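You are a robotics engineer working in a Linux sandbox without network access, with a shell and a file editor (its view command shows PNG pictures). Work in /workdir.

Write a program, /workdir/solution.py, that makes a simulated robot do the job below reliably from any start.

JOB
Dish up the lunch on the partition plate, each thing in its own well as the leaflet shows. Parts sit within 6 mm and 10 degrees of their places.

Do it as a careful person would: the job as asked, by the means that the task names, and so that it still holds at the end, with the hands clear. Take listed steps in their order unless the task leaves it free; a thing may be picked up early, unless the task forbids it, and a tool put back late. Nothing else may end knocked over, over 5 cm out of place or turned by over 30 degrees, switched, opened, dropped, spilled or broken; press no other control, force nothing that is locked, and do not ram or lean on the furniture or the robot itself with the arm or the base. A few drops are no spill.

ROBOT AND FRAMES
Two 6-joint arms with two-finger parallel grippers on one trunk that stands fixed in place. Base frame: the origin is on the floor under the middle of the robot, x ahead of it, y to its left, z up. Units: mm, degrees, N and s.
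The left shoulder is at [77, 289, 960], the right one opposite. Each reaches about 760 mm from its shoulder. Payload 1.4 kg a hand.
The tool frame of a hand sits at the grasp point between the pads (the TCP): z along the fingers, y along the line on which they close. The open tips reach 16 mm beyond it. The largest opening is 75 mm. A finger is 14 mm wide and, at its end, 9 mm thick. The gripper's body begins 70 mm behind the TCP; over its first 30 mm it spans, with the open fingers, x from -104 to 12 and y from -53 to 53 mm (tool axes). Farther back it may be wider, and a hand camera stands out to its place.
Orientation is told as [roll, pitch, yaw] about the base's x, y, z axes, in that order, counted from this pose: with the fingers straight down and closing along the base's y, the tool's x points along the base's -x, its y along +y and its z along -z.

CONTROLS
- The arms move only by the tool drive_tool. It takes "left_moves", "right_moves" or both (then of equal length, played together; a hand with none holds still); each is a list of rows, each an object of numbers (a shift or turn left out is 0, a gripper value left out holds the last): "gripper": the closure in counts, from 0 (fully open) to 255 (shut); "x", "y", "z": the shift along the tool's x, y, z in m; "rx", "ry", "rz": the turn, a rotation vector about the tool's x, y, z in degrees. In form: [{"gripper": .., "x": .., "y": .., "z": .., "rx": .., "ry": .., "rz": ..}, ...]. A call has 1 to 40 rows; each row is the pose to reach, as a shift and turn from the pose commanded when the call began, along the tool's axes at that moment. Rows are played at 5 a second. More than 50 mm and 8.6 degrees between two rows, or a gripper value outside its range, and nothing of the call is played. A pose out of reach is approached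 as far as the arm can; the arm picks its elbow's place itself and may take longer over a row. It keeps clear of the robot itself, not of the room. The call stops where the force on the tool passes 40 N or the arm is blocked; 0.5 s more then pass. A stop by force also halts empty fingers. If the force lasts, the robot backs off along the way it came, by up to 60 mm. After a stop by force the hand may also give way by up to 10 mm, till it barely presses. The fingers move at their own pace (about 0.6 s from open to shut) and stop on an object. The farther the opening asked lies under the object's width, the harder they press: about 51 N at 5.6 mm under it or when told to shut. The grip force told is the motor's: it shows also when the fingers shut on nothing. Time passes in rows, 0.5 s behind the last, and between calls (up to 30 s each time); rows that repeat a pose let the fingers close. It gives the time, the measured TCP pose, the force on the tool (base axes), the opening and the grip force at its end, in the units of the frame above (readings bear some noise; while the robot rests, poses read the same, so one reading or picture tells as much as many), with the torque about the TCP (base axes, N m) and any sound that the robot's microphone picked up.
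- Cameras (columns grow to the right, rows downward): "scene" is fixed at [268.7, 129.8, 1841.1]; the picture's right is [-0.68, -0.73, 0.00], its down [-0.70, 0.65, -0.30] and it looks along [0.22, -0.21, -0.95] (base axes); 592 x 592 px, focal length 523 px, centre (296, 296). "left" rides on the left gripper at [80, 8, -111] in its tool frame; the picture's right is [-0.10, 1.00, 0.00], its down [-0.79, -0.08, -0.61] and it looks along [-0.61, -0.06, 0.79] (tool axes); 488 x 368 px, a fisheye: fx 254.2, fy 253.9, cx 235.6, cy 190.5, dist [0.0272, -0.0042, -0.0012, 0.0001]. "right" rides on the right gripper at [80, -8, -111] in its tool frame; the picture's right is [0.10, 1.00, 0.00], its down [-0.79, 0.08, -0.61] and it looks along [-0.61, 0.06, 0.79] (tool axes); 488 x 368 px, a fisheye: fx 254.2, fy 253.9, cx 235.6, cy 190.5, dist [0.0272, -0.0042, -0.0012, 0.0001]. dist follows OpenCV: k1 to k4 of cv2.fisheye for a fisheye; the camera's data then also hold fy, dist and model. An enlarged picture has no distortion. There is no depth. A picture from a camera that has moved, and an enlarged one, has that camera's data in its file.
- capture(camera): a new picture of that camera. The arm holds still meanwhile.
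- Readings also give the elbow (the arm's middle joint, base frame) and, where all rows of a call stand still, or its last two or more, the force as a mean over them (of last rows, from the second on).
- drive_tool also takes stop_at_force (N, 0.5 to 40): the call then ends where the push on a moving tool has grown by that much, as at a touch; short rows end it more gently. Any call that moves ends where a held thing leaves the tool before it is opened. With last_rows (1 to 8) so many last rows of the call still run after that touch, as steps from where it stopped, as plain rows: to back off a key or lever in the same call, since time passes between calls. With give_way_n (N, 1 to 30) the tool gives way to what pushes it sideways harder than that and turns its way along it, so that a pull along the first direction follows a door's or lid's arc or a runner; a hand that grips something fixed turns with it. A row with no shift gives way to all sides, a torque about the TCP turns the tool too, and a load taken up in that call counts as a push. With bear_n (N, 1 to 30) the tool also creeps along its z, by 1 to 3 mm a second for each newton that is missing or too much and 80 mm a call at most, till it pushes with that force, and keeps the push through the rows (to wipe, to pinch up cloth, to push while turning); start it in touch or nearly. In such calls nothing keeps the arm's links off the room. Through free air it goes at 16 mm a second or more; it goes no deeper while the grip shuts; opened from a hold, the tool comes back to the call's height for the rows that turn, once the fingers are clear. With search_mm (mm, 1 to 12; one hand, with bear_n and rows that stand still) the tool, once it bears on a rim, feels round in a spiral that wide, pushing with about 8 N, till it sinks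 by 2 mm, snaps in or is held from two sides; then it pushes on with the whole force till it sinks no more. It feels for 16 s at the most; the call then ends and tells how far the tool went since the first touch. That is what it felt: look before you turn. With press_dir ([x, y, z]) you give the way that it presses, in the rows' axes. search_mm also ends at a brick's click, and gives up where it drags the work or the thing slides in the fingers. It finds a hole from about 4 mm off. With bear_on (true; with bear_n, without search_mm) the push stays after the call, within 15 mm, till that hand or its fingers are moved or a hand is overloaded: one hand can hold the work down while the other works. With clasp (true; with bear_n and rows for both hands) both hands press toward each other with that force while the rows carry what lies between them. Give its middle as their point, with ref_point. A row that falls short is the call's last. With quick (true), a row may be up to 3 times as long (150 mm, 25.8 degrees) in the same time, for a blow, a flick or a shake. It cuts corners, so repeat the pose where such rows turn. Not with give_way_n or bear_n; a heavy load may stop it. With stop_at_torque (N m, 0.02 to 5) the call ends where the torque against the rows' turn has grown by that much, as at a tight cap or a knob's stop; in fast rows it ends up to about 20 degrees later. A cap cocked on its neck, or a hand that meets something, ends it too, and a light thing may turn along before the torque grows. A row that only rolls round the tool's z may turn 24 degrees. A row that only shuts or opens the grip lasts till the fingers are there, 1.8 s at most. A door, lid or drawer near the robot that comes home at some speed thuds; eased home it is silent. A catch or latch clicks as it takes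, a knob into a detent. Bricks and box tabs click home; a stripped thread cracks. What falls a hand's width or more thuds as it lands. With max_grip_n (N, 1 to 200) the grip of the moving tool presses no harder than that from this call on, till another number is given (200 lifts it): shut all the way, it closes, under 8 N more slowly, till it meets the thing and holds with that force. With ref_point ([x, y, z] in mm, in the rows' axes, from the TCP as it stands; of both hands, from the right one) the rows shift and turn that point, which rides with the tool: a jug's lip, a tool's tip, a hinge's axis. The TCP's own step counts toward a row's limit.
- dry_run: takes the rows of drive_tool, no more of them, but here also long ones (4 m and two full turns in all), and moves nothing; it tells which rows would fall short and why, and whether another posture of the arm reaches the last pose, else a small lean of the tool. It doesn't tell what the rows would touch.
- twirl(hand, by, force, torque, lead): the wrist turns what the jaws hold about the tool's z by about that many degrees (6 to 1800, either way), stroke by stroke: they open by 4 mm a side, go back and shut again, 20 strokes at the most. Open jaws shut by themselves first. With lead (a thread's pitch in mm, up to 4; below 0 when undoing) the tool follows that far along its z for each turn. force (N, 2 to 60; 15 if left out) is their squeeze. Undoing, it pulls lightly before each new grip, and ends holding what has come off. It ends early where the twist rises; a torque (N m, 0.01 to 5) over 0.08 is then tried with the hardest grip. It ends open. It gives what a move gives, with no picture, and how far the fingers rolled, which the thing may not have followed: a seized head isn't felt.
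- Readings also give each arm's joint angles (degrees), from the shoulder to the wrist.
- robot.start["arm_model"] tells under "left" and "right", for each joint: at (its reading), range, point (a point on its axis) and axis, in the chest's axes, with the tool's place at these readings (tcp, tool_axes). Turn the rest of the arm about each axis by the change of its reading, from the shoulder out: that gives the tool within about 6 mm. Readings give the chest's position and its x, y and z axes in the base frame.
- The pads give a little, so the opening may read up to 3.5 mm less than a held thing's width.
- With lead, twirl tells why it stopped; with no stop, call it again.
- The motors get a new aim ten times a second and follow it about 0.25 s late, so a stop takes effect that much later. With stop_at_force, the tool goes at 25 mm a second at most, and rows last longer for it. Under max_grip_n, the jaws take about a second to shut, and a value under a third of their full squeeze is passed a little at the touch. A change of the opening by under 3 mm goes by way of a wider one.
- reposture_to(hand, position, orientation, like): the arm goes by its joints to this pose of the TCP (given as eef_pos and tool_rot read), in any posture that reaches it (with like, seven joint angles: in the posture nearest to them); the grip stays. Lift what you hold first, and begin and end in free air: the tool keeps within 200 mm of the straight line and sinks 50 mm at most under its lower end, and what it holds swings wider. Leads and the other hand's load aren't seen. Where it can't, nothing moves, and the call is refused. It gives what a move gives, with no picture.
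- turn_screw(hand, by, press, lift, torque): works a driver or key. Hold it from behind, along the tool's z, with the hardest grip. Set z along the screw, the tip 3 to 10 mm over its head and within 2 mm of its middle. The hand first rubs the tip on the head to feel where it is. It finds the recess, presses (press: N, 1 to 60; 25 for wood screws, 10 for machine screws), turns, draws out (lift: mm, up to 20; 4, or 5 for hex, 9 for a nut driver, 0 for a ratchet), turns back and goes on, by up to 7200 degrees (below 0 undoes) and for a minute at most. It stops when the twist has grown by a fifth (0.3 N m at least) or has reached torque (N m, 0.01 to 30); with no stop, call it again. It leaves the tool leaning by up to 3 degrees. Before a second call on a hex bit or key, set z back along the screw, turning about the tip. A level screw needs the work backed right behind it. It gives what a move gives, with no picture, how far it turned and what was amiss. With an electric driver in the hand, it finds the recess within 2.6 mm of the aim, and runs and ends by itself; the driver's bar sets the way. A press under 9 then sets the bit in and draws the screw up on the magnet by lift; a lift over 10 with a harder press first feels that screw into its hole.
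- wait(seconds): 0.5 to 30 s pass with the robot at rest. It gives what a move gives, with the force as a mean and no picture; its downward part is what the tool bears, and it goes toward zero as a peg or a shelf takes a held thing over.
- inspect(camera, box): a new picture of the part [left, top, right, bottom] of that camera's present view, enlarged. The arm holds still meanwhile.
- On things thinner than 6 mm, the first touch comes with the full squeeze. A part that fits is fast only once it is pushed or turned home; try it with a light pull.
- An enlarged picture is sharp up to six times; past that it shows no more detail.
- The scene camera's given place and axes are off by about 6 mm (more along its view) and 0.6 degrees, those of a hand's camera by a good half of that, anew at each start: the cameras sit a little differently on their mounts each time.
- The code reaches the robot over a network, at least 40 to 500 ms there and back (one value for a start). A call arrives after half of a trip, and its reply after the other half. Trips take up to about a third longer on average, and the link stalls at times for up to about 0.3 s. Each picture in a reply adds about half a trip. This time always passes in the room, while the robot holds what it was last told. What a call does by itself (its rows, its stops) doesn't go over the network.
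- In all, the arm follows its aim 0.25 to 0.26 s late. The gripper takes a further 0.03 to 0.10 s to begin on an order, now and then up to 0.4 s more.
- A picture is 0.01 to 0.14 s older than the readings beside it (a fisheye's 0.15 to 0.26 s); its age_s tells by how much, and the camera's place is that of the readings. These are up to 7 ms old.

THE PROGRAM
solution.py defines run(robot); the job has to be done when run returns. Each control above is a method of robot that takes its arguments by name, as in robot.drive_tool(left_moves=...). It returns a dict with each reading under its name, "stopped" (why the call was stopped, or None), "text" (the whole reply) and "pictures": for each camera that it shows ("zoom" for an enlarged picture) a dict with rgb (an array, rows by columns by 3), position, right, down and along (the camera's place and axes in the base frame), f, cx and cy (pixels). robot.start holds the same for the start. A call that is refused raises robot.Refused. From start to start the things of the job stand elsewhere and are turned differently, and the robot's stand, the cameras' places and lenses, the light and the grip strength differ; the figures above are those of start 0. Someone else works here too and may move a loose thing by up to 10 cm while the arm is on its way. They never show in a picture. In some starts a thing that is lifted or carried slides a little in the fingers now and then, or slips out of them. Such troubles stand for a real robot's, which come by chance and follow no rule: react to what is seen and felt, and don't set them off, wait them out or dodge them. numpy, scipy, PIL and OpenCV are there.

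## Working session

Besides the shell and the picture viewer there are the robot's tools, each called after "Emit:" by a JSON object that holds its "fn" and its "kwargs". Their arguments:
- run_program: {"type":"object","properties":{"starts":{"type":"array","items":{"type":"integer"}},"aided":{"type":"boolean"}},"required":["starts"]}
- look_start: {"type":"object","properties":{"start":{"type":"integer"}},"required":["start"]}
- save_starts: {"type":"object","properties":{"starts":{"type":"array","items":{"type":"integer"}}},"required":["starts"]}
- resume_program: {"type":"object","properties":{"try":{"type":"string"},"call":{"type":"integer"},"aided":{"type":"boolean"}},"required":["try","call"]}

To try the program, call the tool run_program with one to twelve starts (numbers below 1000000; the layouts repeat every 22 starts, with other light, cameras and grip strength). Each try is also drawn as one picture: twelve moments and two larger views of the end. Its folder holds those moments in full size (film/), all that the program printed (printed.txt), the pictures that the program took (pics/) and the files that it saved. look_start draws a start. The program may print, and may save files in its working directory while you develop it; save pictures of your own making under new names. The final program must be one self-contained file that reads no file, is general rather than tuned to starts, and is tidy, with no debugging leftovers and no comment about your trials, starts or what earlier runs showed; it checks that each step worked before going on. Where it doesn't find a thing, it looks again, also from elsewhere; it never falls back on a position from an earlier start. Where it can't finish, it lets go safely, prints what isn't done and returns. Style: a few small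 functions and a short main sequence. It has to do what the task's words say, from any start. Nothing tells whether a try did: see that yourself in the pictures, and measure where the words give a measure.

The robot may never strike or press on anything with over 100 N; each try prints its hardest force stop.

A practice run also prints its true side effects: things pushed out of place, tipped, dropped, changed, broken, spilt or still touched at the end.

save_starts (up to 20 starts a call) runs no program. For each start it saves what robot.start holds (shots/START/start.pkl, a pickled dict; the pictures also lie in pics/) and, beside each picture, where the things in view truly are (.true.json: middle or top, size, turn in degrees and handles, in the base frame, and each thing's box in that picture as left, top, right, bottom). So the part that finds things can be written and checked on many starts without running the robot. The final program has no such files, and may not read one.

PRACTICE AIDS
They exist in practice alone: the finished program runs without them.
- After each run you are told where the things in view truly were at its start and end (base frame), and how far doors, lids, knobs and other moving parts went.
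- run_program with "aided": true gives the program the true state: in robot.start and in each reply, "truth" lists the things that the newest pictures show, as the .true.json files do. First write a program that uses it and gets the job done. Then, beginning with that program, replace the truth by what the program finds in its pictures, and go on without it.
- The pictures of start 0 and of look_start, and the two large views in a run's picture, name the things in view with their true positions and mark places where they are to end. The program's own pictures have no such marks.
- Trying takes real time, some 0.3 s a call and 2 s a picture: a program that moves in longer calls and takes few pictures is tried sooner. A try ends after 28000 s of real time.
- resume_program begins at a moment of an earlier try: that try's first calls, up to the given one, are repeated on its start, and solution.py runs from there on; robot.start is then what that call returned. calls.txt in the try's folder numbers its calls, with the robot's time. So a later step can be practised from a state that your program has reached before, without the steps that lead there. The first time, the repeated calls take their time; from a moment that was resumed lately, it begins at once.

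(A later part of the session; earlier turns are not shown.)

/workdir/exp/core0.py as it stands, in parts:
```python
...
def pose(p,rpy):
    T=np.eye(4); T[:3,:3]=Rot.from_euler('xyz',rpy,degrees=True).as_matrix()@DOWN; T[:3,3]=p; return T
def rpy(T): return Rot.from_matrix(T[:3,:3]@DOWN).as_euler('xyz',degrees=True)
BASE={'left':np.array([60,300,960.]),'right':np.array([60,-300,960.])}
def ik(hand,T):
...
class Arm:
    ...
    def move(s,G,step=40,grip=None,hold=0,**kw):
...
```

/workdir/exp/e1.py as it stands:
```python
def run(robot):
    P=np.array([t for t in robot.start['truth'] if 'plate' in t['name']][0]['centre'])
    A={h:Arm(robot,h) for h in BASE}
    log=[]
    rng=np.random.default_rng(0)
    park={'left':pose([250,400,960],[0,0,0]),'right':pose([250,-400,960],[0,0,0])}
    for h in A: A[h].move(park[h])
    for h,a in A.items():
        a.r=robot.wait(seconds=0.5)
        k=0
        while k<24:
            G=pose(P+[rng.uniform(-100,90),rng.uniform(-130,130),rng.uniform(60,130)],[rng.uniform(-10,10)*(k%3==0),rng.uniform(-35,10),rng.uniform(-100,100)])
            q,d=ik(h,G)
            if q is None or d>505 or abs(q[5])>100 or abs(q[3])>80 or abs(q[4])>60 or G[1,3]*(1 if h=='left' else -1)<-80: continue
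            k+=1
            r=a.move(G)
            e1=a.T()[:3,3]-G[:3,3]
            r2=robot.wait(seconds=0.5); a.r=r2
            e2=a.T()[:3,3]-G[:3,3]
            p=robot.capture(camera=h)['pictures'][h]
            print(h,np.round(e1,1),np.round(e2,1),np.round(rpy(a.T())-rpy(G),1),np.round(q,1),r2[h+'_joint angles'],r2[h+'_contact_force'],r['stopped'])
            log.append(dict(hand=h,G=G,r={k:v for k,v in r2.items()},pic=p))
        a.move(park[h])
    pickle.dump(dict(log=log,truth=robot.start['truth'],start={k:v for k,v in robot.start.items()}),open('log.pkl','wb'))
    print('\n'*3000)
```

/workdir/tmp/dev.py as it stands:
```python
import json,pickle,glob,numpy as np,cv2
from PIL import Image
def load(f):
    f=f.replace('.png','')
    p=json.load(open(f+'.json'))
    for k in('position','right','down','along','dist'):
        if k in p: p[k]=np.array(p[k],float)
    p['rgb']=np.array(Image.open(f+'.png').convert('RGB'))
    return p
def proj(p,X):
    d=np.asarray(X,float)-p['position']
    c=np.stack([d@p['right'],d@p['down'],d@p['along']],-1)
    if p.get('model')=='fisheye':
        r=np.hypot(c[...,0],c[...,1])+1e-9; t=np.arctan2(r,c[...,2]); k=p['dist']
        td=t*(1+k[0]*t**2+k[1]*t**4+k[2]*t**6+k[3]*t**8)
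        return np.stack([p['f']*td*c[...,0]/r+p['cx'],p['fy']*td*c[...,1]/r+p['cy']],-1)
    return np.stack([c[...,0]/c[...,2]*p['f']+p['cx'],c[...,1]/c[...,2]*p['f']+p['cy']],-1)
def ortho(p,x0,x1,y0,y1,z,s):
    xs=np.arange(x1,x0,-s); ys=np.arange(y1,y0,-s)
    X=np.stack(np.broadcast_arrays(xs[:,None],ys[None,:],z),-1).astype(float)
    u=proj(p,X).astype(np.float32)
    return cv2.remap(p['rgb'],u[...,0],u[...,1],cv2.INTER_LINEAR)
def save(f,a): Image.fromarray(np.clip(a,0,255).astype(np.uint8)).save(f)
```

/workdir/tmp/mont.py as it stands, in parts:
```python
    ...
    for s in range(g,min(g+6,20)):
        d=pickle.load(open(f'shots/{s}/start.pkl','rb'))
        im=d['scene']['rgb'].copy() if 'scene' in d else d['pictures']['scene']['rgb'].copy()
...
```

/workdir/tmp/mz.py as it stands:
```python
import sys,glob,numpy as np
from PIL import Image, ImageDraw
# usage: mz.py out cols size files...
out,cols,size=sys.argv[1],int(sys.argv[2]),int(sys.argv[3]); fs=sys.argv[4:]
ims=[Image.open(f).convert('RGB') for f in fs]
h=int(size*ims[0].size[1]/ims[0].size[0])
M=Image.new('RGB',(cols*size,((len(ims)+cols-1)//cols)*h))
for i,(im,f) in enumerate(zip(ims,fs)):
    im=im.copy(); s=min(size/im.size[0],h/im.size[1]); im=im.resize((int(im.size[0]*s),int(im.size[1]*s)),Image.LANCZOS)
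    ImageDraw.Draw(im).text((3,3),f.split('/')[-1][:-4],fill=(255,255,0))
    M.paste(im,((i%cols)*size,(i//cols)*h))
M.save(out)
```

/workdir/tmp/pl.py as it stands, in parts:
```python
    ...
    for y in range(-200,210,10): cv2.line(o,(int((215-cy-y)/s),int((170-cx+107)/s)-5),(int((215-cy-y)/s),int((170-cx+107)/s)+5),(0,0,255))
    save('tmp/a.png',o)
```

```bash
cd /workdir
cat > tmp/o.py <<'E'
from dev import *
ims=[]
for s in [0,2,3,5,6,10,18,19,16]:
    p=pickle.load(open(f'shots/{s}/start.pkl','rb'))['pictures']['scene']
    o=ortho(p,80,920,-620,720,755,2.25)
    for x in range(100,901,100): cv2.line(o,(0,int((920-x)/2.25)),(8,int((920-x)/2.25)),(255,255,0)); cv2.putText(o,str(x),(10,int((920-x)/2.25)+4),0,.3,(255,255,0))
    for y in range(-600,701,100): cv2.line(o,(int((720-y)/2.25),0),(int((720-y)/2.25),8),(255,255,0)); cv2.putText(o,str(y),(int((720-y)/2.25)-10,18),0,.3,(255,255,0))
    for b in (300,-300):
        for r in (490,620,700): cv2.circle(o,(int((720-b)/2.25),int((920-60)/2.25)),int(r/2.25),(0,255,255) if b>0 else (255,0,255),1)
    cv2.putText(o,str(s),(40,50),0,1,(255,255,0),2); ims.append(o)
save('tmp/a.png',np.vstack([np.hstack(ims[i:i+3]) for i in (0,3,6)]))
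E
python3 tmp/o.py
```

```text
(no output)
```

View /workdir/tmp/a.png

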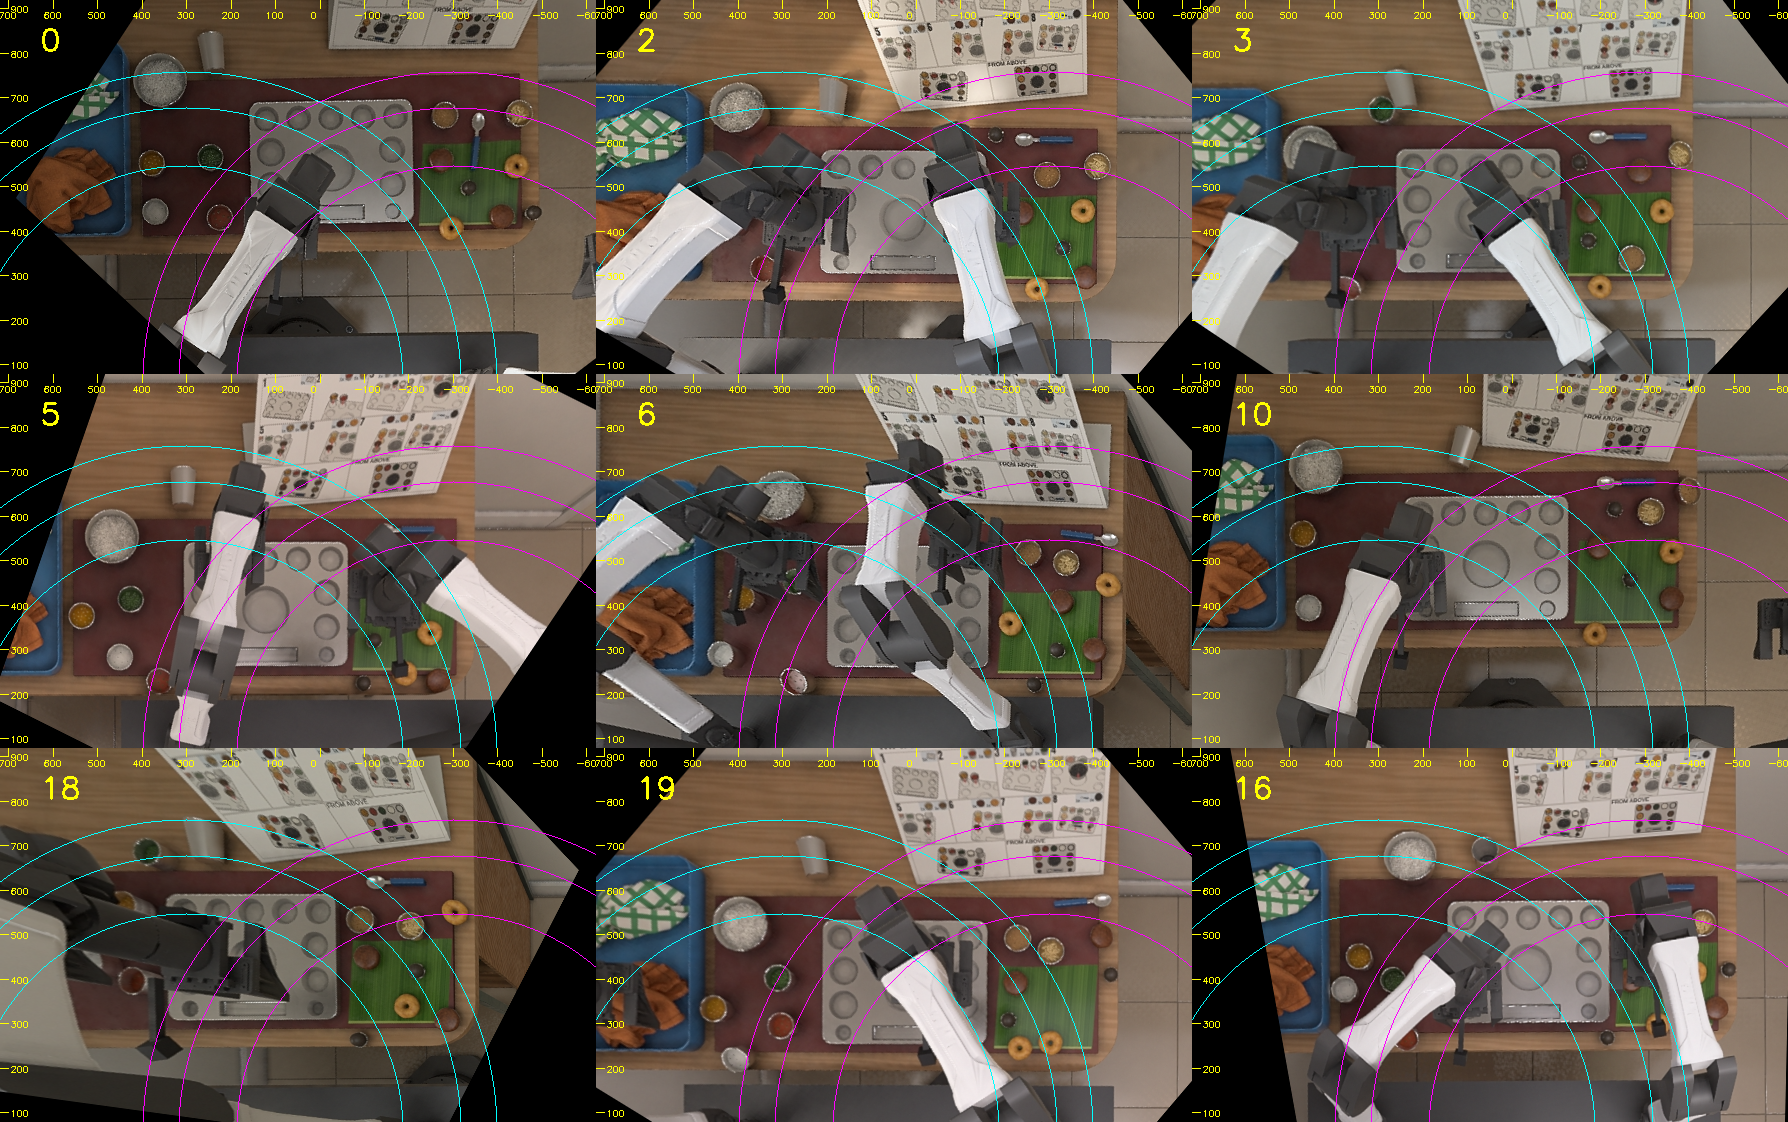

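```bash
cd /workdir; cat > exp/e2.py <<'E'
def proj(p,X):
    d=np.array(X,float)-p['position']
    return np.array([d@p['right'],d@p['down']])/(d@p['along'])*p['f']+[p['cx'],p['cy']]
def zoom(robot,X,size):
    p=robot.start['pictures']['scene']
    u=proj(p,X); h=size/2*p['f']/np.linalg.norm(np.array(X)-p['position'])
    b=[int(max(0,u[0]-h)),int(max(0,u[1]-h)),int(min(591,u[0]+h)),int(min(591,u[1]+h))]
    return robot.inspect(camera='scene',box=b)['pictures']['zoom']
def run(robot):
    a=Arm(robot,'right'); log=[]
    c=robot.start['pictures']['scene']['position']
    P=np.array([400,-150,900.])
    v=P+[0,0,40]-c; v/=np.linalg.norm(v)
    z=np.array([0,0,-1.]); z-=v*(z@v); z/=np.linalg.norm(z)
    for y in (v,np.cross(z,v)):
        if np.cross(y,z)[0]+np.cross(y,z)[1]>0: y=-y
        G=np.eye(4); G[:3,:3]=np.stack([np.cross(y,z),y,z],1); G[:3,3]=P
        print(rpy(G),ik('right',G))
        for g in (0,255):
            a.move(G,grip=g,hold=4)
            log.append((a.T(),zoom(robot,P-z*90-G[:3,0]*20,330),a.r['right_grip_width']))
    for g in (0,40,80,120,160,200,240,0):
        a.move(G,grip=g,hold=4); print(g,a.r['right_grip_width'])
    pickle.dump(log,open('log.pkl','wb'))
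    a.move(pose([350,-230,900],[0,0,0]))
    def ok(G):
        T=a.T(); rows=[]
        for X in (pose([350,-230,G[2,3]],rpy(G)),G):
            D=np.linalg.inv(T)@X
            rows.append(dict(zip(['x','y','z','rx','ry','rz'],map(float,[*D[:3,3]/1000,*Rot.from_matrix(D[:3,:3]).as_rotvec(degrees=True)]))))
        return robot.dry_run(right_moves=rows)['text']
    for z,r in [(770,[0,0,0]),(740,[0,0,0]),(700,[0,0,0]),(800,[0,0,0]),(820,[0,0,0]),(770,[0,0,45]),(770,[0,0,90]),(740,[0,0,90]),(820,[0,0,90]),(770,[0,20,0]),(770,[0,20,60])]:
        print(z,r,ok(pose([150,-150,z],r)))
    print(ok(pose([300,-230,800],[0,0,0])))
    print(ok(pose([600,-300,770],[0,0,0])))
    print(ok(pose([850,-300,770],[0,-55,0])))
E
cat exp/core0.py exp/e2.py > solution.py
```

```text
(no output)
```

Emit:
{"fn": "run_program", "kwargs": {"starts": [13]}}

```text
start 13: the program ran to its end; ended at 32 s after 31 calls; force stops 0; side effects: none; picture: runs/007_start13/film.png
truly, at the start (base frame, mm): partition plate middle [390.0, -30.0, 757.0], turned -90.0 degrees; dal cup middle [622.0, 93.0, 759.0], turned 70.0 degrees; rasam cup middle [290.0, 230.0, 769.0], turned -90.0 degrees; greens cup middle [375.0, 349.0, 769.0], turned 35.0 degrees; curd cup middle [269.0, 321.0, 769.0], turned 13.0 degrees; small tumbler middle [408.0, 266.0, 787.0], turned -6.0 degrees; rice bowl middle [525.0, 341.0, 771.0], turned 81.0 degrees; spice powder cup middle [485.0, -280.0, 763.0], turned -90.0 degrees; cashew cup middle [544.0, -458.0, 763.0], turned 138.0 degrees; vadai middle [250.0, -261.0, 759.0], turned 130.0 degrees; jaggery cake middle [268.0, -434.0, 758.0], turned -89.0 degrees; sesame ball middle [449.0, -373.0, 766.0], turned 97.0 degrees; vadai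 middle [361.0, -441.0, 759.0], turned 83.0 degrees; jaggery cake middle [370.0, -269.0, 758.0], turned 68.0 degrees; sesame ball middle [460.0, -459.0, 766.0], turned -137.0 degrees; blue-handled spoon middle [555.0, -340.0, 757.0], turned -90.0 degrees
truly, at the end (base frame, mm): partition plate middle [390.0, -30.0, 757.0], turned -90.0 degrees; dal cup middle [622.0, 93.0, 759.0], turned 70.0 degrees; rasam cup middle [290.0, 230.0, 769.0], turned -90.0 degrees; greens cup middle [375.0, 349.0, 769.0], turned 35.0 degrees; curd cup middle [269.0, 321.0, 769.0], turned 13.0 degrees; small tumbler middle [408.0, 266.0, 787.0], turned -6.0 degrees; rice bowl middle [525.0, 341.0, 771.0], turned 81.0 degrees; spice powder cup middle [485.0, -280.0, 763.0], turned -90.0 degrees; cashew cup middle [544.0, -458.0, 763.0], turned 138.0 degrees; vadai middle [250.0, -261.0, 759.0], turned 130.0 degrees; jaggery cake middle [268.0, -434.0, 758.0], turned -89.0 degrees; sesame ball middle [449.0, -373.0, 766.0], turned 97.0 degrees; vadai middle [361.0, -441.0, 759.0], turned 83.0 degrees; jaggery cake middle [370.0, -269.0, 758.0], turned 68.0 degrees; sesame ball middle [460.0, -459.0, 766.0], turned -137.0 degrees; blue-handled spoon middle [555.0, -340.0, 757.0], turned -90.0 degrees
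 (row 2: the arm would meet the robot's body; short by 28.0 mm and 0.0 degrees; no clear posture reaches the last pose from here)
740 [0, 0, 0] right hand would fall short: row 2 (row 2: the arm would meet the robot's body; short by 124.0 mm and 0.0 degrees; no clear posture reaches the last pose from here; it does with the tool turned by [0.0, 30.0, 0.0] degrees about the base axes)
700 [0, 0, 0] right hand would fall short: row 2 (row 2: the arm would meet the robot's body; short by 125.0 mm and 0.0 degrees; no clear posture reaches the last pose from here)
800 [0, 0, 0] right hand would fall short: row 2 (row 2: the arm would meet the robot's body; short by 24.0 mm and 0.0 degrees; no clear posture reaches the last pose from here)
820 [0, 0, 0] right hand would fall short: row 2 (row 2: the arm would meet the robot's body; short by 25.0 mm and 0.0 degrees; no clear posture reaches the last pose from here)
770 [0, 0, 45] right hand would fall short: row 2 (row 2: the arm would meet the robot's body; short by 68.0 mm and 0.0 degrees; no clear posture reaches the last pose from here)
770 [0, 0, 90] right hand would fall short: row 2 (row 2: the arm would meet the robot's body; short by 83.0 mm and 0.0 degrees; no clear posture reaches the last pose from here)
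740 [0, 0, 90] right hand would fall short: row 2 (row 2: the arm would meet the robot's body; short by 83.0 mm and 0.0 degrees; no clear posture reaches the last pose from here)
820 [0, 0, 90] right hand would fall short: row 2 (row 2: the arm would meet the robot's body; short by 82.0 mm and 0.0 degrees; no clear posture reaches the last pose from here)
770 [0, 20, 0] right hand would fall short: row 2 (row 2: the arm would meet the robot's body; short by 13.0 mm and 0.0 degrees; no clear posture reaches the last pose from here; it does with the tool turned by [0.0, 30.0, 0.0] degrees about the base axes)
770 [0, 20, 60] right hand would fall short: row 2 (row 2: the arm would meet the robot's body; short by 69.0 mm and 0.0 degrees; no clear posture reaches the last pose from here)
every row is in reach
right hand would fall short: row 2 (row 2: the arm can't take that pose from this posture; short by 52.0 mm and 0.0 degrees; no clear posture reaches the last pose from here; it does with the tool turned by [0.0, -15.0, 0.0] degrees about the base axes)
right hand would fall short: row 2 (row 2: the arm is stretched; short by 81.0 mm and 0.0 degrees; no clear posture reaches the last pose from here)
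```

```bash
cd /workdir; head -12 runs/007_start13/printed.txt | cut -c1-200; cat > tmp/g.py <<'E'
from dev import *
L=pickle.load(open('runs/007_start13/log.pkl','rb')); ims=[]
for i,(T,p,w) in enumerate(L[:3]):
    s=.4
    h=np.arange(-170,120,s) if i<2 else np.arange(-110,110,s); z=np.arange(-260,40,s)
    ax=0 if i<2 else 1
    X=T[:3,3]+h[None,:,None]*T[:3,ax]+z[:,None,None]*T[:3,2]
    u=proj(p,X).astype(np.float32); o=cv2.remap(p['rgb'],u[...,0],u[...,1],1); o=((o/255.)**.55*255).astype(np.uint8)
    for a in range(-160,120,20):
        c=int((a-h[0])/s); o[::4,c%o.shape[1]]=(255,255,0) if a==0 else (0,255,255); cv2.putText(o,str(a),(c,10),0,.35,(255,0,0))
    for a in range(-240,40,20):
        c=int((a-z[0])/s); o[c,::4]=(255,255,0) if a==0 else (0,255,255); cv2.putText(o,str(a),(0,c),0,.35,(255,0,0))
    ims.append(o)
save('tmp/a.png',np.hstack(ims[1:]))
E
python3 tmp/g.py
```

```text
[-20.98462865   0.         -17.02647817] (array([ 25.91141299,  46.35000813,  60.90094658,  87.39196186,
       -15.19916644, -44.90207611]), np.float64(473.24766180471556))
[ 0.         20.98462865 72.97352183] (array([ 33.68374772,  47.40335731,  62.78160955,  86.34879715,
       -13.10729389,  37.37719209]), np.float64(469.79769575878066))
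0 75.2
40 63.0
80 50.9
120 39.9
160 28.0
200 16.2
240 4.0
0 74.9
```

View /workdir/tmp/a.png

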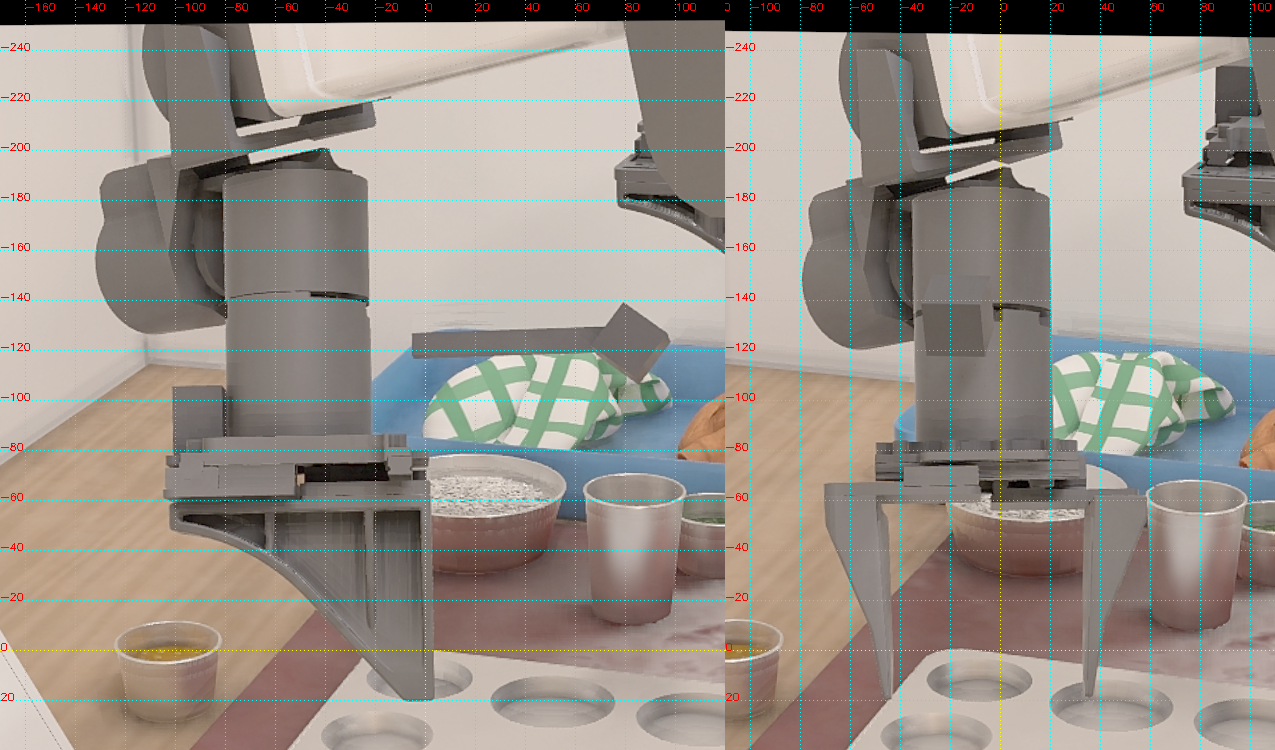

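```bash
cd /workdir
cat > tmp/tri.py <<'E'
from dev import *
def tri(obs):
    A=np.zeros((3,3));b=np.zeros(3)
    for s,u in obs:
        p=pickle.load(open(f'shots/{s}/start.pkl','rb'))['pictures']['scene']
        d=p['along']+p['right']*(u[0]-296)/p['f']+p['down']*(u[1]-296)/p['f']; d/=np.linalg.norm(d)
        M=np.eye(3)-np.outer(d,d); A+=M;b+=M@p['position']
    return np.round(np.linalg.solve(A,b))
print('shelf top',tri([(0,(535,296)),(6,(305,463)),(13,(201,413)),(1,(380,391)),(2,(310,530)),(9,(166,398)),(11,(209,488))]))
print('shelf bottom',tri([(13,(200,456)),(9,(172,431)),(11,(209,510)),(1,(379,414))]))
for s,pts in [(16,[(290,12),(523,12),(292,153),(495,152)])]:pass
print('leaflet TL',tri([(16,(290,12)),(13,(492,172))][:1]+[(18,(0,0))][:0]+[(10,(194,87))][:0]+[(9,(497,98))]))
E
python3 tmp/tri.py
cat > exp/e3.py <<'E'
def run(robot):
    TR=robot.start['truth']
    P=np.array([t for t in TR if 'plate' in t['name']][0]['centre'])
    A={h:Arm(robot,h) for h in BASE}
    log=[]
    park={'left':pose([250,380,960],[0,0,0]),'right':pose([250,-380,960],[0,0,0])}
    def shot(h,G,tag,grip=0,**kw):
        r=A[h].move(G,hold=2,grip=grip)
        if r['stopped']: print(tag,r['stopped'])
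        c=robot.capture(camera=h)
        log.append(dict(hand=h,tag=tag,G=G,r=r,pic=c['pictures'][h],truth=c.get('truth'),**kw))
    def ok(h,G):
        q,d=ik(h,G); return q is not None and d<508 and abs(q[5])<110 and abs(q[3])<85 and abs(q[4])<70
    for h in A: A[h].move(park[h])
    for h,a in A.items():
        s=1 if h=='left' else -1
        a.r=robot.wait(seconds=0.5)
        for x,y,t in [(300,370,0),(430,370,0),(560,370,20),(560,150,20),(430,130,0),(300,130,0)]:
            shot(h,pose([x,s*y,900],[0,-t,0]),'survey',255)
        az=np.degrees(np.arctan2(P[1]-s*300,P[0]-60))
        for dx,dz,t,yaw in [(-30,110,0,0),(-30,90,0,80),(-30,90,0,-80),(20,70,30,0),(-40,80,-15,40),(0,80,20,-45),(-110,120,0,0)]:
            u=np.array([np.cos(np.radians(az)),np.sin(np.radians(az)),0])
            G=pose(P+u*dx+[0,0,dz],[0,-t,az+yaw])
            for i in range(30):
                if ok(h,G): shot(h,G,'cal'); break
                G[:3,3]-=8*u
        for t in TR:
            c=np.array(t['centre'])
            if 'plate' in t['name'] or c[1]*s<0: continue
            az=np.degrees(np.arctan2(c[1]-s*300,c[0]-60)); first=True
            for back in (100,55):
              for th in range(0,60,5):
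                G=pose(c,[0,-th,az+(70*np.sign(-az) if c[0]<280 else 0)]); G[:3,3]+=[0,0,15]; G[:3,3]-=G[:3,2]*back+[0,0,-th*.3]
                if c[0]<280: G[:3,3]+=[25,0,20]
                if ok(h,G):
                    if first:
                        for X in (a.T(),G):
                            X=X.copy(); X[2,3]=max(X[2,3],885)
                            while not ok(h,X) and X[0,3]>300: X[0,3]-=5
                            a.move(X)
                    first=False
                    shot(h,G,'hover',thing=t); break
        X=a.T(); X[2,3]=890; X[0,3]=min(X[0,3]-30,500) if X[0,3]>400 else X[0,3]; a.move(X)
        a.move(park[h])
    pickle.dump(dict(log=log,truth=TR,start=dict(robot.start)),open('log.pkl','wb'))
    print('\n'*3000)
E
cat exp/core0.py exp/e3.py > solution.py
```

```text
shelf top [ 164. -431.  846.]
shelf bottom [ 159. -427.  781.]
leaflet TL [ 780.    4. 1035.]
```

Emit:
{"fn": "run_program", "kwargs": {"starts": [0,2,7,9,6,11], "aided": true}}

```text
start 0: the program ran to its end; ended at 169 s after 150 calls; force stops 4, the hardest at 82 N; side effects: none; picture: runs/008_start0/film.png
truly, at the start (base frame, mm): partition plate middle [543.0, -30.0, 757.0], turned -90.0 degrees; dal cup middle [540.0, 367.0, 769.0], turned 5.0 degrees; rasam cup middle [419.0, 220.0, 769.0], turned 176.0 degrees; greens cup middle [551.0, 239.0, 769.0], turned -99.0 degrees; curd cup middle [434.0, 361.0, 769.0], turned -113.0 degrees; small tumbler middle [784.0, 233.0, 766.0], turned -43.0 degrees; rice bowl middle [719.0, 346.0, 771.0], turned -173.0 degrees; spice powder cup middle [639.0, -279.0, 763.0], turned -90.0 degrees; cashew cup middle [641.0, -443.0, 763.0], turned 130.0 degrees; vadai middle [392.0, -297.0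, 759.0], turned 2.0 degrees; jaggery cake middle [417.0, -409.0, 758.0], turned -114.0 degrees; sesame ball middle [425.0, -483.0, 756.0], turned -62.0 degrees; vadai middle [528.0, -444.0, 759.0], turned 88.0 degrees; jaggery cake middle [544.0, -275.0, 758.0], turned -90.0 degrees; sesame ball middle [481.0, -334.0, 766.0], turned -97.0 degrees; blue-handled spoon middle [586.0, -354.0, 757.0], turned 173.0 degrees
truly, at the end (base frame, mm): partition plate middle [548.0, -34.0, 757.0], turned -90.0 degrees; dal cup middle [540.0, 367.0, 769.0], turned 5.0 degrees; rasam cup middle [419.0, 220.0, 769.0], turned 176.0 degrees; greens cup middle [551.0, 239.0, 769.0], turned -99.0 degrees; curd cup middle [434.0, 361.0, 769.0], turned -113.0 degrees; small tumbler middle [784.0, 233.0, 766.0], turned -43.0 degrees; rice bowl middle [719.0, 346.0, 771.0], turned -173.0 degrees; spice powder cup middle [639.0, -279.0, 763.0], turned -90.0 degrees; cashew cup middle [641.0, -443.0, 763.0], turned 130.0 degrees; vadai middle [392.0, -297.0, 759.0], turned 2.0 degrees; jaggery cake middle [417.0, -409.0, 758.0], turned -114.0 degrees; sesame ball middle [425.0, -483.0, 756.0], turned -62.0 degrees; vadai middle [528.0, -444.0, 759.0], turned 88.0 degrees; jaggery cake middle [544.0, -275.0, 758.0], turned -90.0 degrees; sesame ball middle [462.0, -263.0, 766.0], turned -95.0 degrees; blue-handled spoon middle [586.0, -354.0, 757.0], turned 173.0 degrees

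start 2: the program ran to its end; ended at 163 s after 150 calls; force stops 0; side effects: none; picture: runs/008_start2/film.png
truly, at the start (base frame, mm): partition plate middle [440.0, 20.0, 757.0], turned -90.0 degrees; dal cup middle [520.0, 260.0, 769.0], turned 131.0 degrees; rasam cup middle [310.0, 311.0, 769.0], turned -112.0 degrees; greens cup middle [430.0, 280.0, 769.0], turned -90.0 degrees; curd cup middle [408.0, 388.0, 769.0], turned 94.0 degrees; small tumbler middle [684.0, 177.0, 766.0], turned 84.0 degrees; rice bowl middle [655.0, 371.0, 768.0], turned -109.0 degrees; spice powder cup middle [521.0, -298.0, 763.0], turned -90.0 degrees; cashew cup middle [542.0, -408.0, 763.0], turned 49.0 degrees; vadai middle [273.0, -277.0, 756.0], turned -66.0 degrees; jaggery cake middle [299.0, -383.0, 758.0], turned -77.0 degrees; sesame ball middle [613.0, -184.0, 766.0], turned -141.0 degrees; vadai middle [447.0, -378.0, 759.0], turned 49.0 degrees; jaggery cake middle [441.0, -242.0, 758.0], turned 139.0 degrees; sesame ball middle [363.0, -334.0, 766.0], turned 83.0 degrees; blue-handled spoon middle [605.0, -290.0, 757.0], turned -90.0 degrees
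truly, at the end (base frame, mm): partition plate middle [440.0, 20.0, 757.0], turned -90.0 degrees; dal cup middle [520.0, 260.0, 769.0], turned 131.0 degrees; rasam cup middle [310.0, 311.0, 769.0], turned -112.0 degrees; greens cup middle [430.0, 280.0, 769.0], turned -90.0 degrees; curd cup middle [408.0, 388.0, 769.0], turned 94.0 degrees; small tumbler middle [684.0, 177.0, 766.0], turned 84.0 degrees; rice bowl middle [655.0, 371.0, 768.0], turned -109.0 degrees; spice powder cup middle [521.0, -298.0, 763.0], turned -90.0 degrees; cashew cup middle [542.0, -408.0, 763.0], turned 49.0 degrees; vadai middle [273.0, -277.0, 756.0], turned -66.0 degrees; jaggery cake middle [299.0, -383.0, 758.0], turned -77.0 degrees; sesame ball middle [613.0, -184.0, 766.0], turned -141.0 degrees; vadai middle [447.0, -378.0, 759.0], turned 49.0 degrees; jaggery cake middle [441.0, -242.0, 758.0], turned 139.0 degrees; sesame ball middle [363.0, -334.0, 766.0], turned 83.0 degrees; blue-handled spoon middle [605.0, -290.0, 757.0], turned -90.0 degrees

start 7: the program ran to its end; ended at 187 s after 150 calls; force stops 0; side effects: none; picture: runs/008_start7/film.png
truly, at the start (base frame, mm): partition plate middle [390.0, 70.0, 757.0], turned -90.0 degrees; dal cup middle [542.0, 319.0, 769.0], turned -79.0 degrees; rasam cup middle [264.0, 338.0, 769.0], turned 85.0 degrees; greens cup middle [401.0, 313.0, 769.0], turned -39.0 degrees; curd cup middle [385.0, 439.0, 769.0], turned 154.0 degrees; small tumbler middle [567.0, 215.0, 787.0], turned 178.0 degrees; rice bowl middle [510.0, 425.0, 771.0], turned -90.0 degrees; spice powder cup middle [485.0, -180.0, 763.0], turned -90.0 degrees; cashew cup middle [397.0, -351.0, 763.0], turned -152.0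 degrees; vadai middle [310.0, -220.0, 759.0], turned 112.0 degrees; jaggery cake middle [314.0, -323.0, 758.0], turned -78.0 degrees; sesame ball middle [210.0, -223.0, 756.0], turned -141.0 degrees; vadai middle [502.0, -374.0, 755.0], turned -175.0 degrees; jaggery cake middle [390.0, -175.0, 758.0], turned -90.0 degrees; sesame ball middle [465.0, -265.0, 766.0], turned -4.0 degrees; blue-handled spoon middle [555.0, -240.0, 757.0], turned -90.0 degrees
truly, at the end (base frame, mm): partition plate middle [390.0, 70.0, 757.0], turned -90.0 degrees; dal cup middle [542.0, 319.0, 769.0], turned -79.0 degrees; rasam cup middle [264.0, 338.0, 769.0], turned 85.0 degrees; greens cup middle [401.0, 313.0, 769.0], turned -39.0 degrees; curd cup middle [385.0, 439.0, 769.0], turned 154.0 degrees; small tumbler middle [567.0, 215.0, 787.0], turned 178.0 degrees; rice bowl middle [510.0, 425.0, 771.0], turned -90.0 degrees; spice powder cup middle [485.0, -180.0, 763.0], turned -90.0 degrees; cashew cup middle [397.0, -351.0, 763.0], turned -152.0 degrees; vadai middle [310.0, -220.0, 759.0], turned 112.0 degrees; jaggery cake middle [314.0, -323.0, 758.0], turned -78.0 degrees; sesame ball middle [210.0, -223.0, 756.0], turned -141.0 degrees; vadai middle [502.0, -374.0, 755.0], turned -175.0 degrees; jaggery cake middle [390.0, -175.0, 758.0], turned -90.0 degrees; sesame ball middle [465.0, -265.0, 766.0], turned -4.0 degrees; blue-handled spoon middle [555.0, -240.0, 757.0], turned -90.0 degrees

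start 9: the program ran to its end; ended at 175 s after 150 calls; force stops 0; side effects: none; picture: runs/008_start9/film.png
truly, at the start (base frame, mm): partition plate middle [402.0, -88.0, 757.0], turned 178.0 degrees; dal cup middle [523.0, 120.0, 769.0], turned 112.0 degrees; rasam cup middle [280.0, 154.0, 769.0], turned -127.0 degrees; greens cup middle [513.0, 217.0, 769.0], turned 174.0 degrees; curd cup middle [251.0, 334.0, 769.0], turned 146.0 degrees; small tumbler middle [649.0, 89.0, 777.0], turned -171.0 degrees; rice bowl middle [505.0, 326.0, 771.0], turned -89.0 degrees; spice powder cup middle [487.0, -280.0, 763.0], turned -89.0 degrees; cashew cup middle [407.0, -379.0, 763.0], turned -117.0 degrees; vadai middle [292.0, -277.0, 759.0], turned -89.0 degrees; jaggery cake middle [247.0, -425.0, 758.0], turned 58.0 degrees; sesame ball middle [222.0, -344.0, 756.0], turned 44.0 degrees; vadai middle [407.0, -474.0, 756.0], turned 19.0 degrees; jaggery cake middle [392.0, -276.0, 758.0], turned -89.0 degrees; sesame ball middle [331.0, -424.0, 766.0], turned -93.0 degrees; blue-handled spoon middle [558.0, -339.0, 757.0], turned -89.0 degrees
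truly, at the end (base frame, mm): partition plate middle [402.0, -88.0, 757.0], turned 178.0 degrees; dal cup middle [523.0, 120.0, 769.0], turned 112.0 degrees; rasam cup middle [280.0, 154.0, 769.0], turned -127.0 degrees; greens cup middle [513.0, 217.0, 769.0], turned 174.0 degrees; curd cup middle [251.0, 334.0, 769.0], turned 146.0 degrees; small tumbler middle [649.0, 89.0, 777.0], turned -171.0 degrees; rice bowl middle [505.0, 326.0, 771.0], turned -89.0 degrees; spice powder cup middle [487.0, -280.0, 763.0], turned -89.0 degrees; cashew cup middle [407.0, -379.0, 763.0], turned -117.0 degrees; vadai middle [292.0, -277.0, 759.0], turned -89.0 degrees; jaggery cake middle [247.0, -425.0, 758.0], turned 58.0 degrees; sesame ball middle [222.0, -344.0, 756.0], turned 44.0 degrees; vadai middle [407.0, -474.0, 756.0], turned 19.0 degrees; jaggery cake middle [392.0, -276.0, 758.0], turned -89.0 degrees; sesame ball middle [331.0, -424.0, 766.0], turned -93.0 degrees; blue-handled spoon middle [558.0, -339.0, 757.0], turned -89.0 degrees

start 6: the program ran to its end; ended at 210 s after 150 calls; force stops 0; side effects: none; picture: runs/008_start6/film.png
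truly, at the start (base frame, mm): partition plate middle [390.0, 20.0, 757.0], turned -90.0 degrees; dal cup middle [398.0, 373.0, 769.0], turned 170.0 degrees; rasam cup middle [219.0, 260.0, 765.0], turned -42.0 degrees; greens cup middle [434.0, 253.0, 769.0], turned -157.0 degrees; curd cup middle [272.0, 419.0, 769.0], turned -49.0 degrees; small tumbler middle [653.0, 77.0, 766.0], turned -87.0 degrees; rice bowl middle [622.0, 295.0, 766.0], turned -88.0 degrees; spice powder cup middle [507.0, -255.0, 763.0], turned -1.0 degrees; cashew cup middle [485.0, -340.0, 763.0], turned -90.0 degrees; vadai middle [355.0, -210.0, 759.0], turned 144.0 degrees; jaggery cake middle [297.0, -399.0, 758.0], turned -98.0 degrees; sesame ball middle [219.0, -262.0, 756.0], turned 55.0 degrees; vadai middle [445.0, -427.0, 755.0], turned -159.0 degrees; jaggery cake middle [405.0, -323.0, 758.0], turned -1.0 degrees; sesame ball middle [294.0, -317.0, 766.0], turned 145.0 degrees; blue-handled spoon middle [551.0, -386.0, 757.0], turned 83.0 degrees
truly, at the end (base frame, mm): partition plate middle [390.0, 20.0, 757.0], turned -90.0 degrees; dal cup middle [398.0, 373.0, 769.0], turned 170.0 degrees; rasam cup middle [219.0, 260.0, 765.0], turned -42.0 degrees; greens cup middle [466.0, 319.0, 769.0], turned -163.0 degrees; curd cup middle [272.0, 419.0, 769.0], turned -49.0 degrees; small tumbler middle [653.0, 77.0, 766.0], turned -87.0 degrees; rice bowl middle [622.0, 295.0, 766.0], turned -88.0 degrees; spice powder cup middle [507.0, -255.0, 763.0], turned -1.0 degrees; cashew cup middle [485.0, -340.0, 763.0], turned -90.0 degrees; vadai middle [355.0, -210.0, 759.0], turned 144.0 degrees; jaggery cake middle [297.0, -399.0, 758.0], turned -98.0 degrees; sesame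 ball middle [219.0, -262.0, 756.0], turned 55.0 degrees; vadai middle [445.0, -427.0, 755.0], turned -159.0 degrees; jaggery cake middle [405.0, -323.0, 758.0], turned -1.0 degrees; sesame ball middle [294.0, -317.0, 766.0], turned 145.0 degrees; blue-handled spoon middle [551.0, -386.0, 757.0], turned 83.0 degrees

start 11: the program ran to its end; ended at 173 s after 150 calls; force stops 0; side effects: none; picture: runs/008_start11/film.png
truly, at the start (base frame, mm): partition plate middle [390.0, 70.0, 757.0], turned -90.0 degrees; dal cup middle [400.0, 432.0, 769.0], turned 145.0 degrees; rasam cup middle [374.0, 308.0, 769.0], turned 3.0 degrees; greens cup middle [635.0, 184.0, 759.0], turned 35.0 degrees; curd cup middle [242.0, 438.0, 769.0], turned 84.0 degrees; small tumbler middle [540.0, 292.0, 787.0], turned 2.0 degrees; rice bowl middle [510.0, 425.0, 771.0], turned -90.0 degrees; spice powder cup middle [475.0, -191.0, 763.0], turned 112.0 degrees; cashew cup middle [485.0, -290.0, 763.0], turned -90.0 degrees; vadai middle [228.0, -205.0, 757.0], turned -136.0 degrees; jaggery cake middle [340.0, -363.0, 757.0], turned -137.0 degrees; sesame ball middle [568.0, -58.0, 766.0], turned 138.0 degrees; vadai middle [445.0, -373.0, 756.0], turned -54.0 degrees; jaggery cake middle [390.0, -175.0, 758.0], turned -90.0 degrees; sesame ball middle [259.0, -313.0, 766.0], turned 37.0 degrees; blue-handled spoon middle [557.0, -256.0, 757.0], turned -101.0 degrees
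truly, at the end (base frame, mm): partition plate middle [390.0, 70.0, 757.0], turned -90.0 degrees; dal cup middle [400.0, 432.0, 769.0], turned 145.0 degrees; rasam cup middle [374.0, 308.0, 769.0], turned 3.0 degrees; greens cup middle [635.0, 184.0, 759.0], turned 35.0 degrees; small tumbler middle [504.0, 332.0, 787.0], turned 2.0 degrees; rice bowl middle [510.0, 425.0, 771.0], turned -90.0 degrees; spice powder cup middle [475.0, -191.0, 763.0], turned 112.0 degrees; cashew cup middle [485.0, -290.0, 763.0], turned -90.0 degrees; vadai middle [228.0, -205.0, 757.0], turned -136.0 degrees; jaggery cake middle [340.0, -363.0, 757.0], turned -137.0 degrees; sesame ball middle [568.0, -58.0, 766.0], turned 138.0 degrees; vadai middle [445.0, -373.0, 756.0], turned -54.0 degrees; jaggery cake middle [390.0, -175.0, 758.0], turned -90.0 degrees; sesame ball middle [259.0, -313.0, 766.0], turned 37.0 degrees; blue-handled spoon middle [557.0, -256.0, 757.0], turned -101.0 degrees; orange t-shirt middle [338.0, 662.0, 778.0]
```

```bash
cd /workdir; grep . runs/008_start0/printed.txt; grep -i -E "stop|force|block" runs/008_start0/calls.txt | head; python3 - <<'E'
import pickle,sys,numpy as np
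sys.path.insert(0,'exp')
from core0 import *
D=pickle.load(open('runs/008_start0/log.pkl','rb'))
for i,e in enumerate(D['log']):
    r=e['r'];h=e['hand']
    if r['stopped'] or np.linalg.norm(np.array(r[h+'_eef_pos'])-e['G'][:3,3])>6:
        print(i,h,e['tag'],np.round(e['G'][:3,3]),np.round(rpy(e['G'])),r[h+'_eef_pos'],r[h+'_tool_rot'],r['clock']);print([l for l in r['text'].split('\n') if not l.startswith(('left_','right_','chest'))])
E
python3 tmp/mz.py tmp/a.png 4 400 runs/008_start0/film/*.png
```

```text
cal stopped in row 5 (right hand): the arm was blocked; the commanded pose is now the measured one
cal stopped in row 2 (right hand): the force on the tool passed its limit at 82 N (the readings are from after the stop); the commanded pose is now the measured one
cal stopped in row 10 (right hand): the arm was blocked; the commanded pose is now the measured one
cal stopped in row 3 (right hand): the arm was blocked; the commanded pose is now the measured one
8 left cal [472.  19. 847.] [   0.    0. -114.] [491.6, 6.2, 844.7] [-5.0, -3.7, 25.0] 25.6
['clock: 25.6', 'left hand out of reach, approached as far as the arm can: row 4 (row 4: joint 4 at its end (1 is at the shoulder); short by 2.0 mm and 7.0 degrees)', "left joints allow a turn about the tool's z of: [0.0, -60.0]"]
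9 left cal [553. -37. 827.] [  0. -30. -34.] [490.4, 6.2, 844.4] [-4.5, -4.6, 22.0] 26.9
['clock: 26.9', 'left hand out of reach, approached as far as the arm can: row 1 (row 1: joint 4 at its end (1 is at the shoulder); short by 5.0 mm and 3.0 degrees)', "left joints allow a turn about the tool's z of: [0.0, -60.0]"]
10 left cal [404.  65. 837.] [ 0. 15.  6.] [388.9, 76.2, 846.0] [3.3, 18.5, 6.7] 29.1
['clock: 29.1', "left joints allow a turn about the tool's z of: [10.0, -80.0]"]
31 right cal [461. -76. 867.] [ 0.  0. 29.] [496.9, -55.5, 867.1] [0.1, -10.3, 29.0] 94.5
['clock: 94.5', "right joints allow a turn about the tool's z of: [120.0, -120.0]"]
32 right cal [496. -56. 847.] [  0.   0. 109.] [572.8, -17.5, 879.2] [-10.1, -26.4, 54.5] 96.4
['clock: 96.4', "right joints allow a turn about the tool's z of: [140.0, -90.0]", 'stops so far: 1', 'stopped in row 5 (right hand): the arm was blocked; the commanded pose is now the measured one']
33 right cal [496. -56. 847.] [  0.   0. -51.] [515.7, -47.3, 776.3] [-4.0, -6.2, 48.8] 100.2
['clock: 100.2', "right joints allow a turn about the tool's z of: [10.0, -100.0]", 'stops so far: 2, the hardest at 82 N', 'stopped in row 2 (right hand): the force on the tool passed its limit at 82 N (the readings are from after the stop); the commanded pose is now the measured one']
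34 right cal [560. -20. 827.] [  0. -30.  29.] [555.7, -22.7, 813.5] [-0.2, -20.4, 31.0] 102.5
['clock: 102.5', "right joints allow a turn about the tool's z of: [120.0, -120.0]", 'stops so far: 2, the hardest at 82 N']
35 right cal [424. -96. 837.] [ 0. 15. 69.] [486.7, -53.5, 792.7] [-9.6, 4.6, 62.5] 106.0
['clock: 106.0', "right joints allow a turn about the tool's z of: [20.0, 0.0]", 'stops so far: 3, the hardest at 82 N', 'stopped in row 10 (right hand): the arm was blocked; the commanded pose is now the measured one']
36 right cal [529. -38. 837.] [  0. -20. -16.] [487.0, -55.3, 796.9] [-8.3, 2.5, 53.2] 107.9
['clock: 107.9', "right hand out of reach, approached as far as the arm can: row 2 (row 2: the arm can't take that pose from this posture; short by 5.0 mm and 3.0 degrees)", "right joints allow a turn about the tool's z of: [0.0, 0.0]", 'stops so far: 4, the hardest at 82 N', 'stopped in row 3 (right hand): the arm was blocked; the commanded pose is now the measured one']
39 right hover [ 616. -280.  835.] [  0. -25.   2.] [616.7, -281.0, 847.0] [-0.9, -25.9, 1.9] 116.4
['clock: 116.4', "right joints allow a turn about the tool's z of: [120.0, -120.0]", 'stops so far: 4, the hardest at 82 N']
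40 right hover [ 600. -433.  876.] [  0. -25. -14.] [594.7, -432.0, 868.0] [0.2, -22.9, -14.1] 120.8
['clock: 120.8', "right joints allow a turn about the tool's z of: [120.0, -120.0]", 'stops so far: 5, the hardest at 82 N']
49 right hover [ 523. -443.  830.] [  0.  -5. -17.] [543.4, -449.9, 830.2] [-0.1, -10.1, -16.8] 146.6
['clock: 146.6', "right joints allow a turn about the tool's z of: [120.0, -120.0]", 'stops so far: 7, the hardest at 82 N']
50 right hover [ 535. -275.  874.] [ 0. -5.  3.] [582.7, -274.8, 878.3] [-0.6, -16.8, 2.8] 151.1
['clock: 151.1', "right joints allow a turn about the tool's z of: [120.0, -120.0]", 'stops so far: 9, the hardest at 82 N']
51 right hover [ 539. -275.  829.] [ 0. -5.  3.] [515.6, -277.2, 832.2] [-0.2, -1.3, 3.1] 152.8
['clock: 152.8', "right joints allow a turn about the tool's z of: [120.0, -120.0]", 'stops so far: 9, the hardest at 82 N']
53 right hover [ 481. -334.  836.] [ 0.  0. -5.] [461.8, -332.2, 836.3] [0.0, 3.6, -4.5] 159.3
['clock: 159.3', "right joints allow a turn about the tool's z of: [120.0, -120.0]", 'stops so far: 9, the hardest at 82 N']
```

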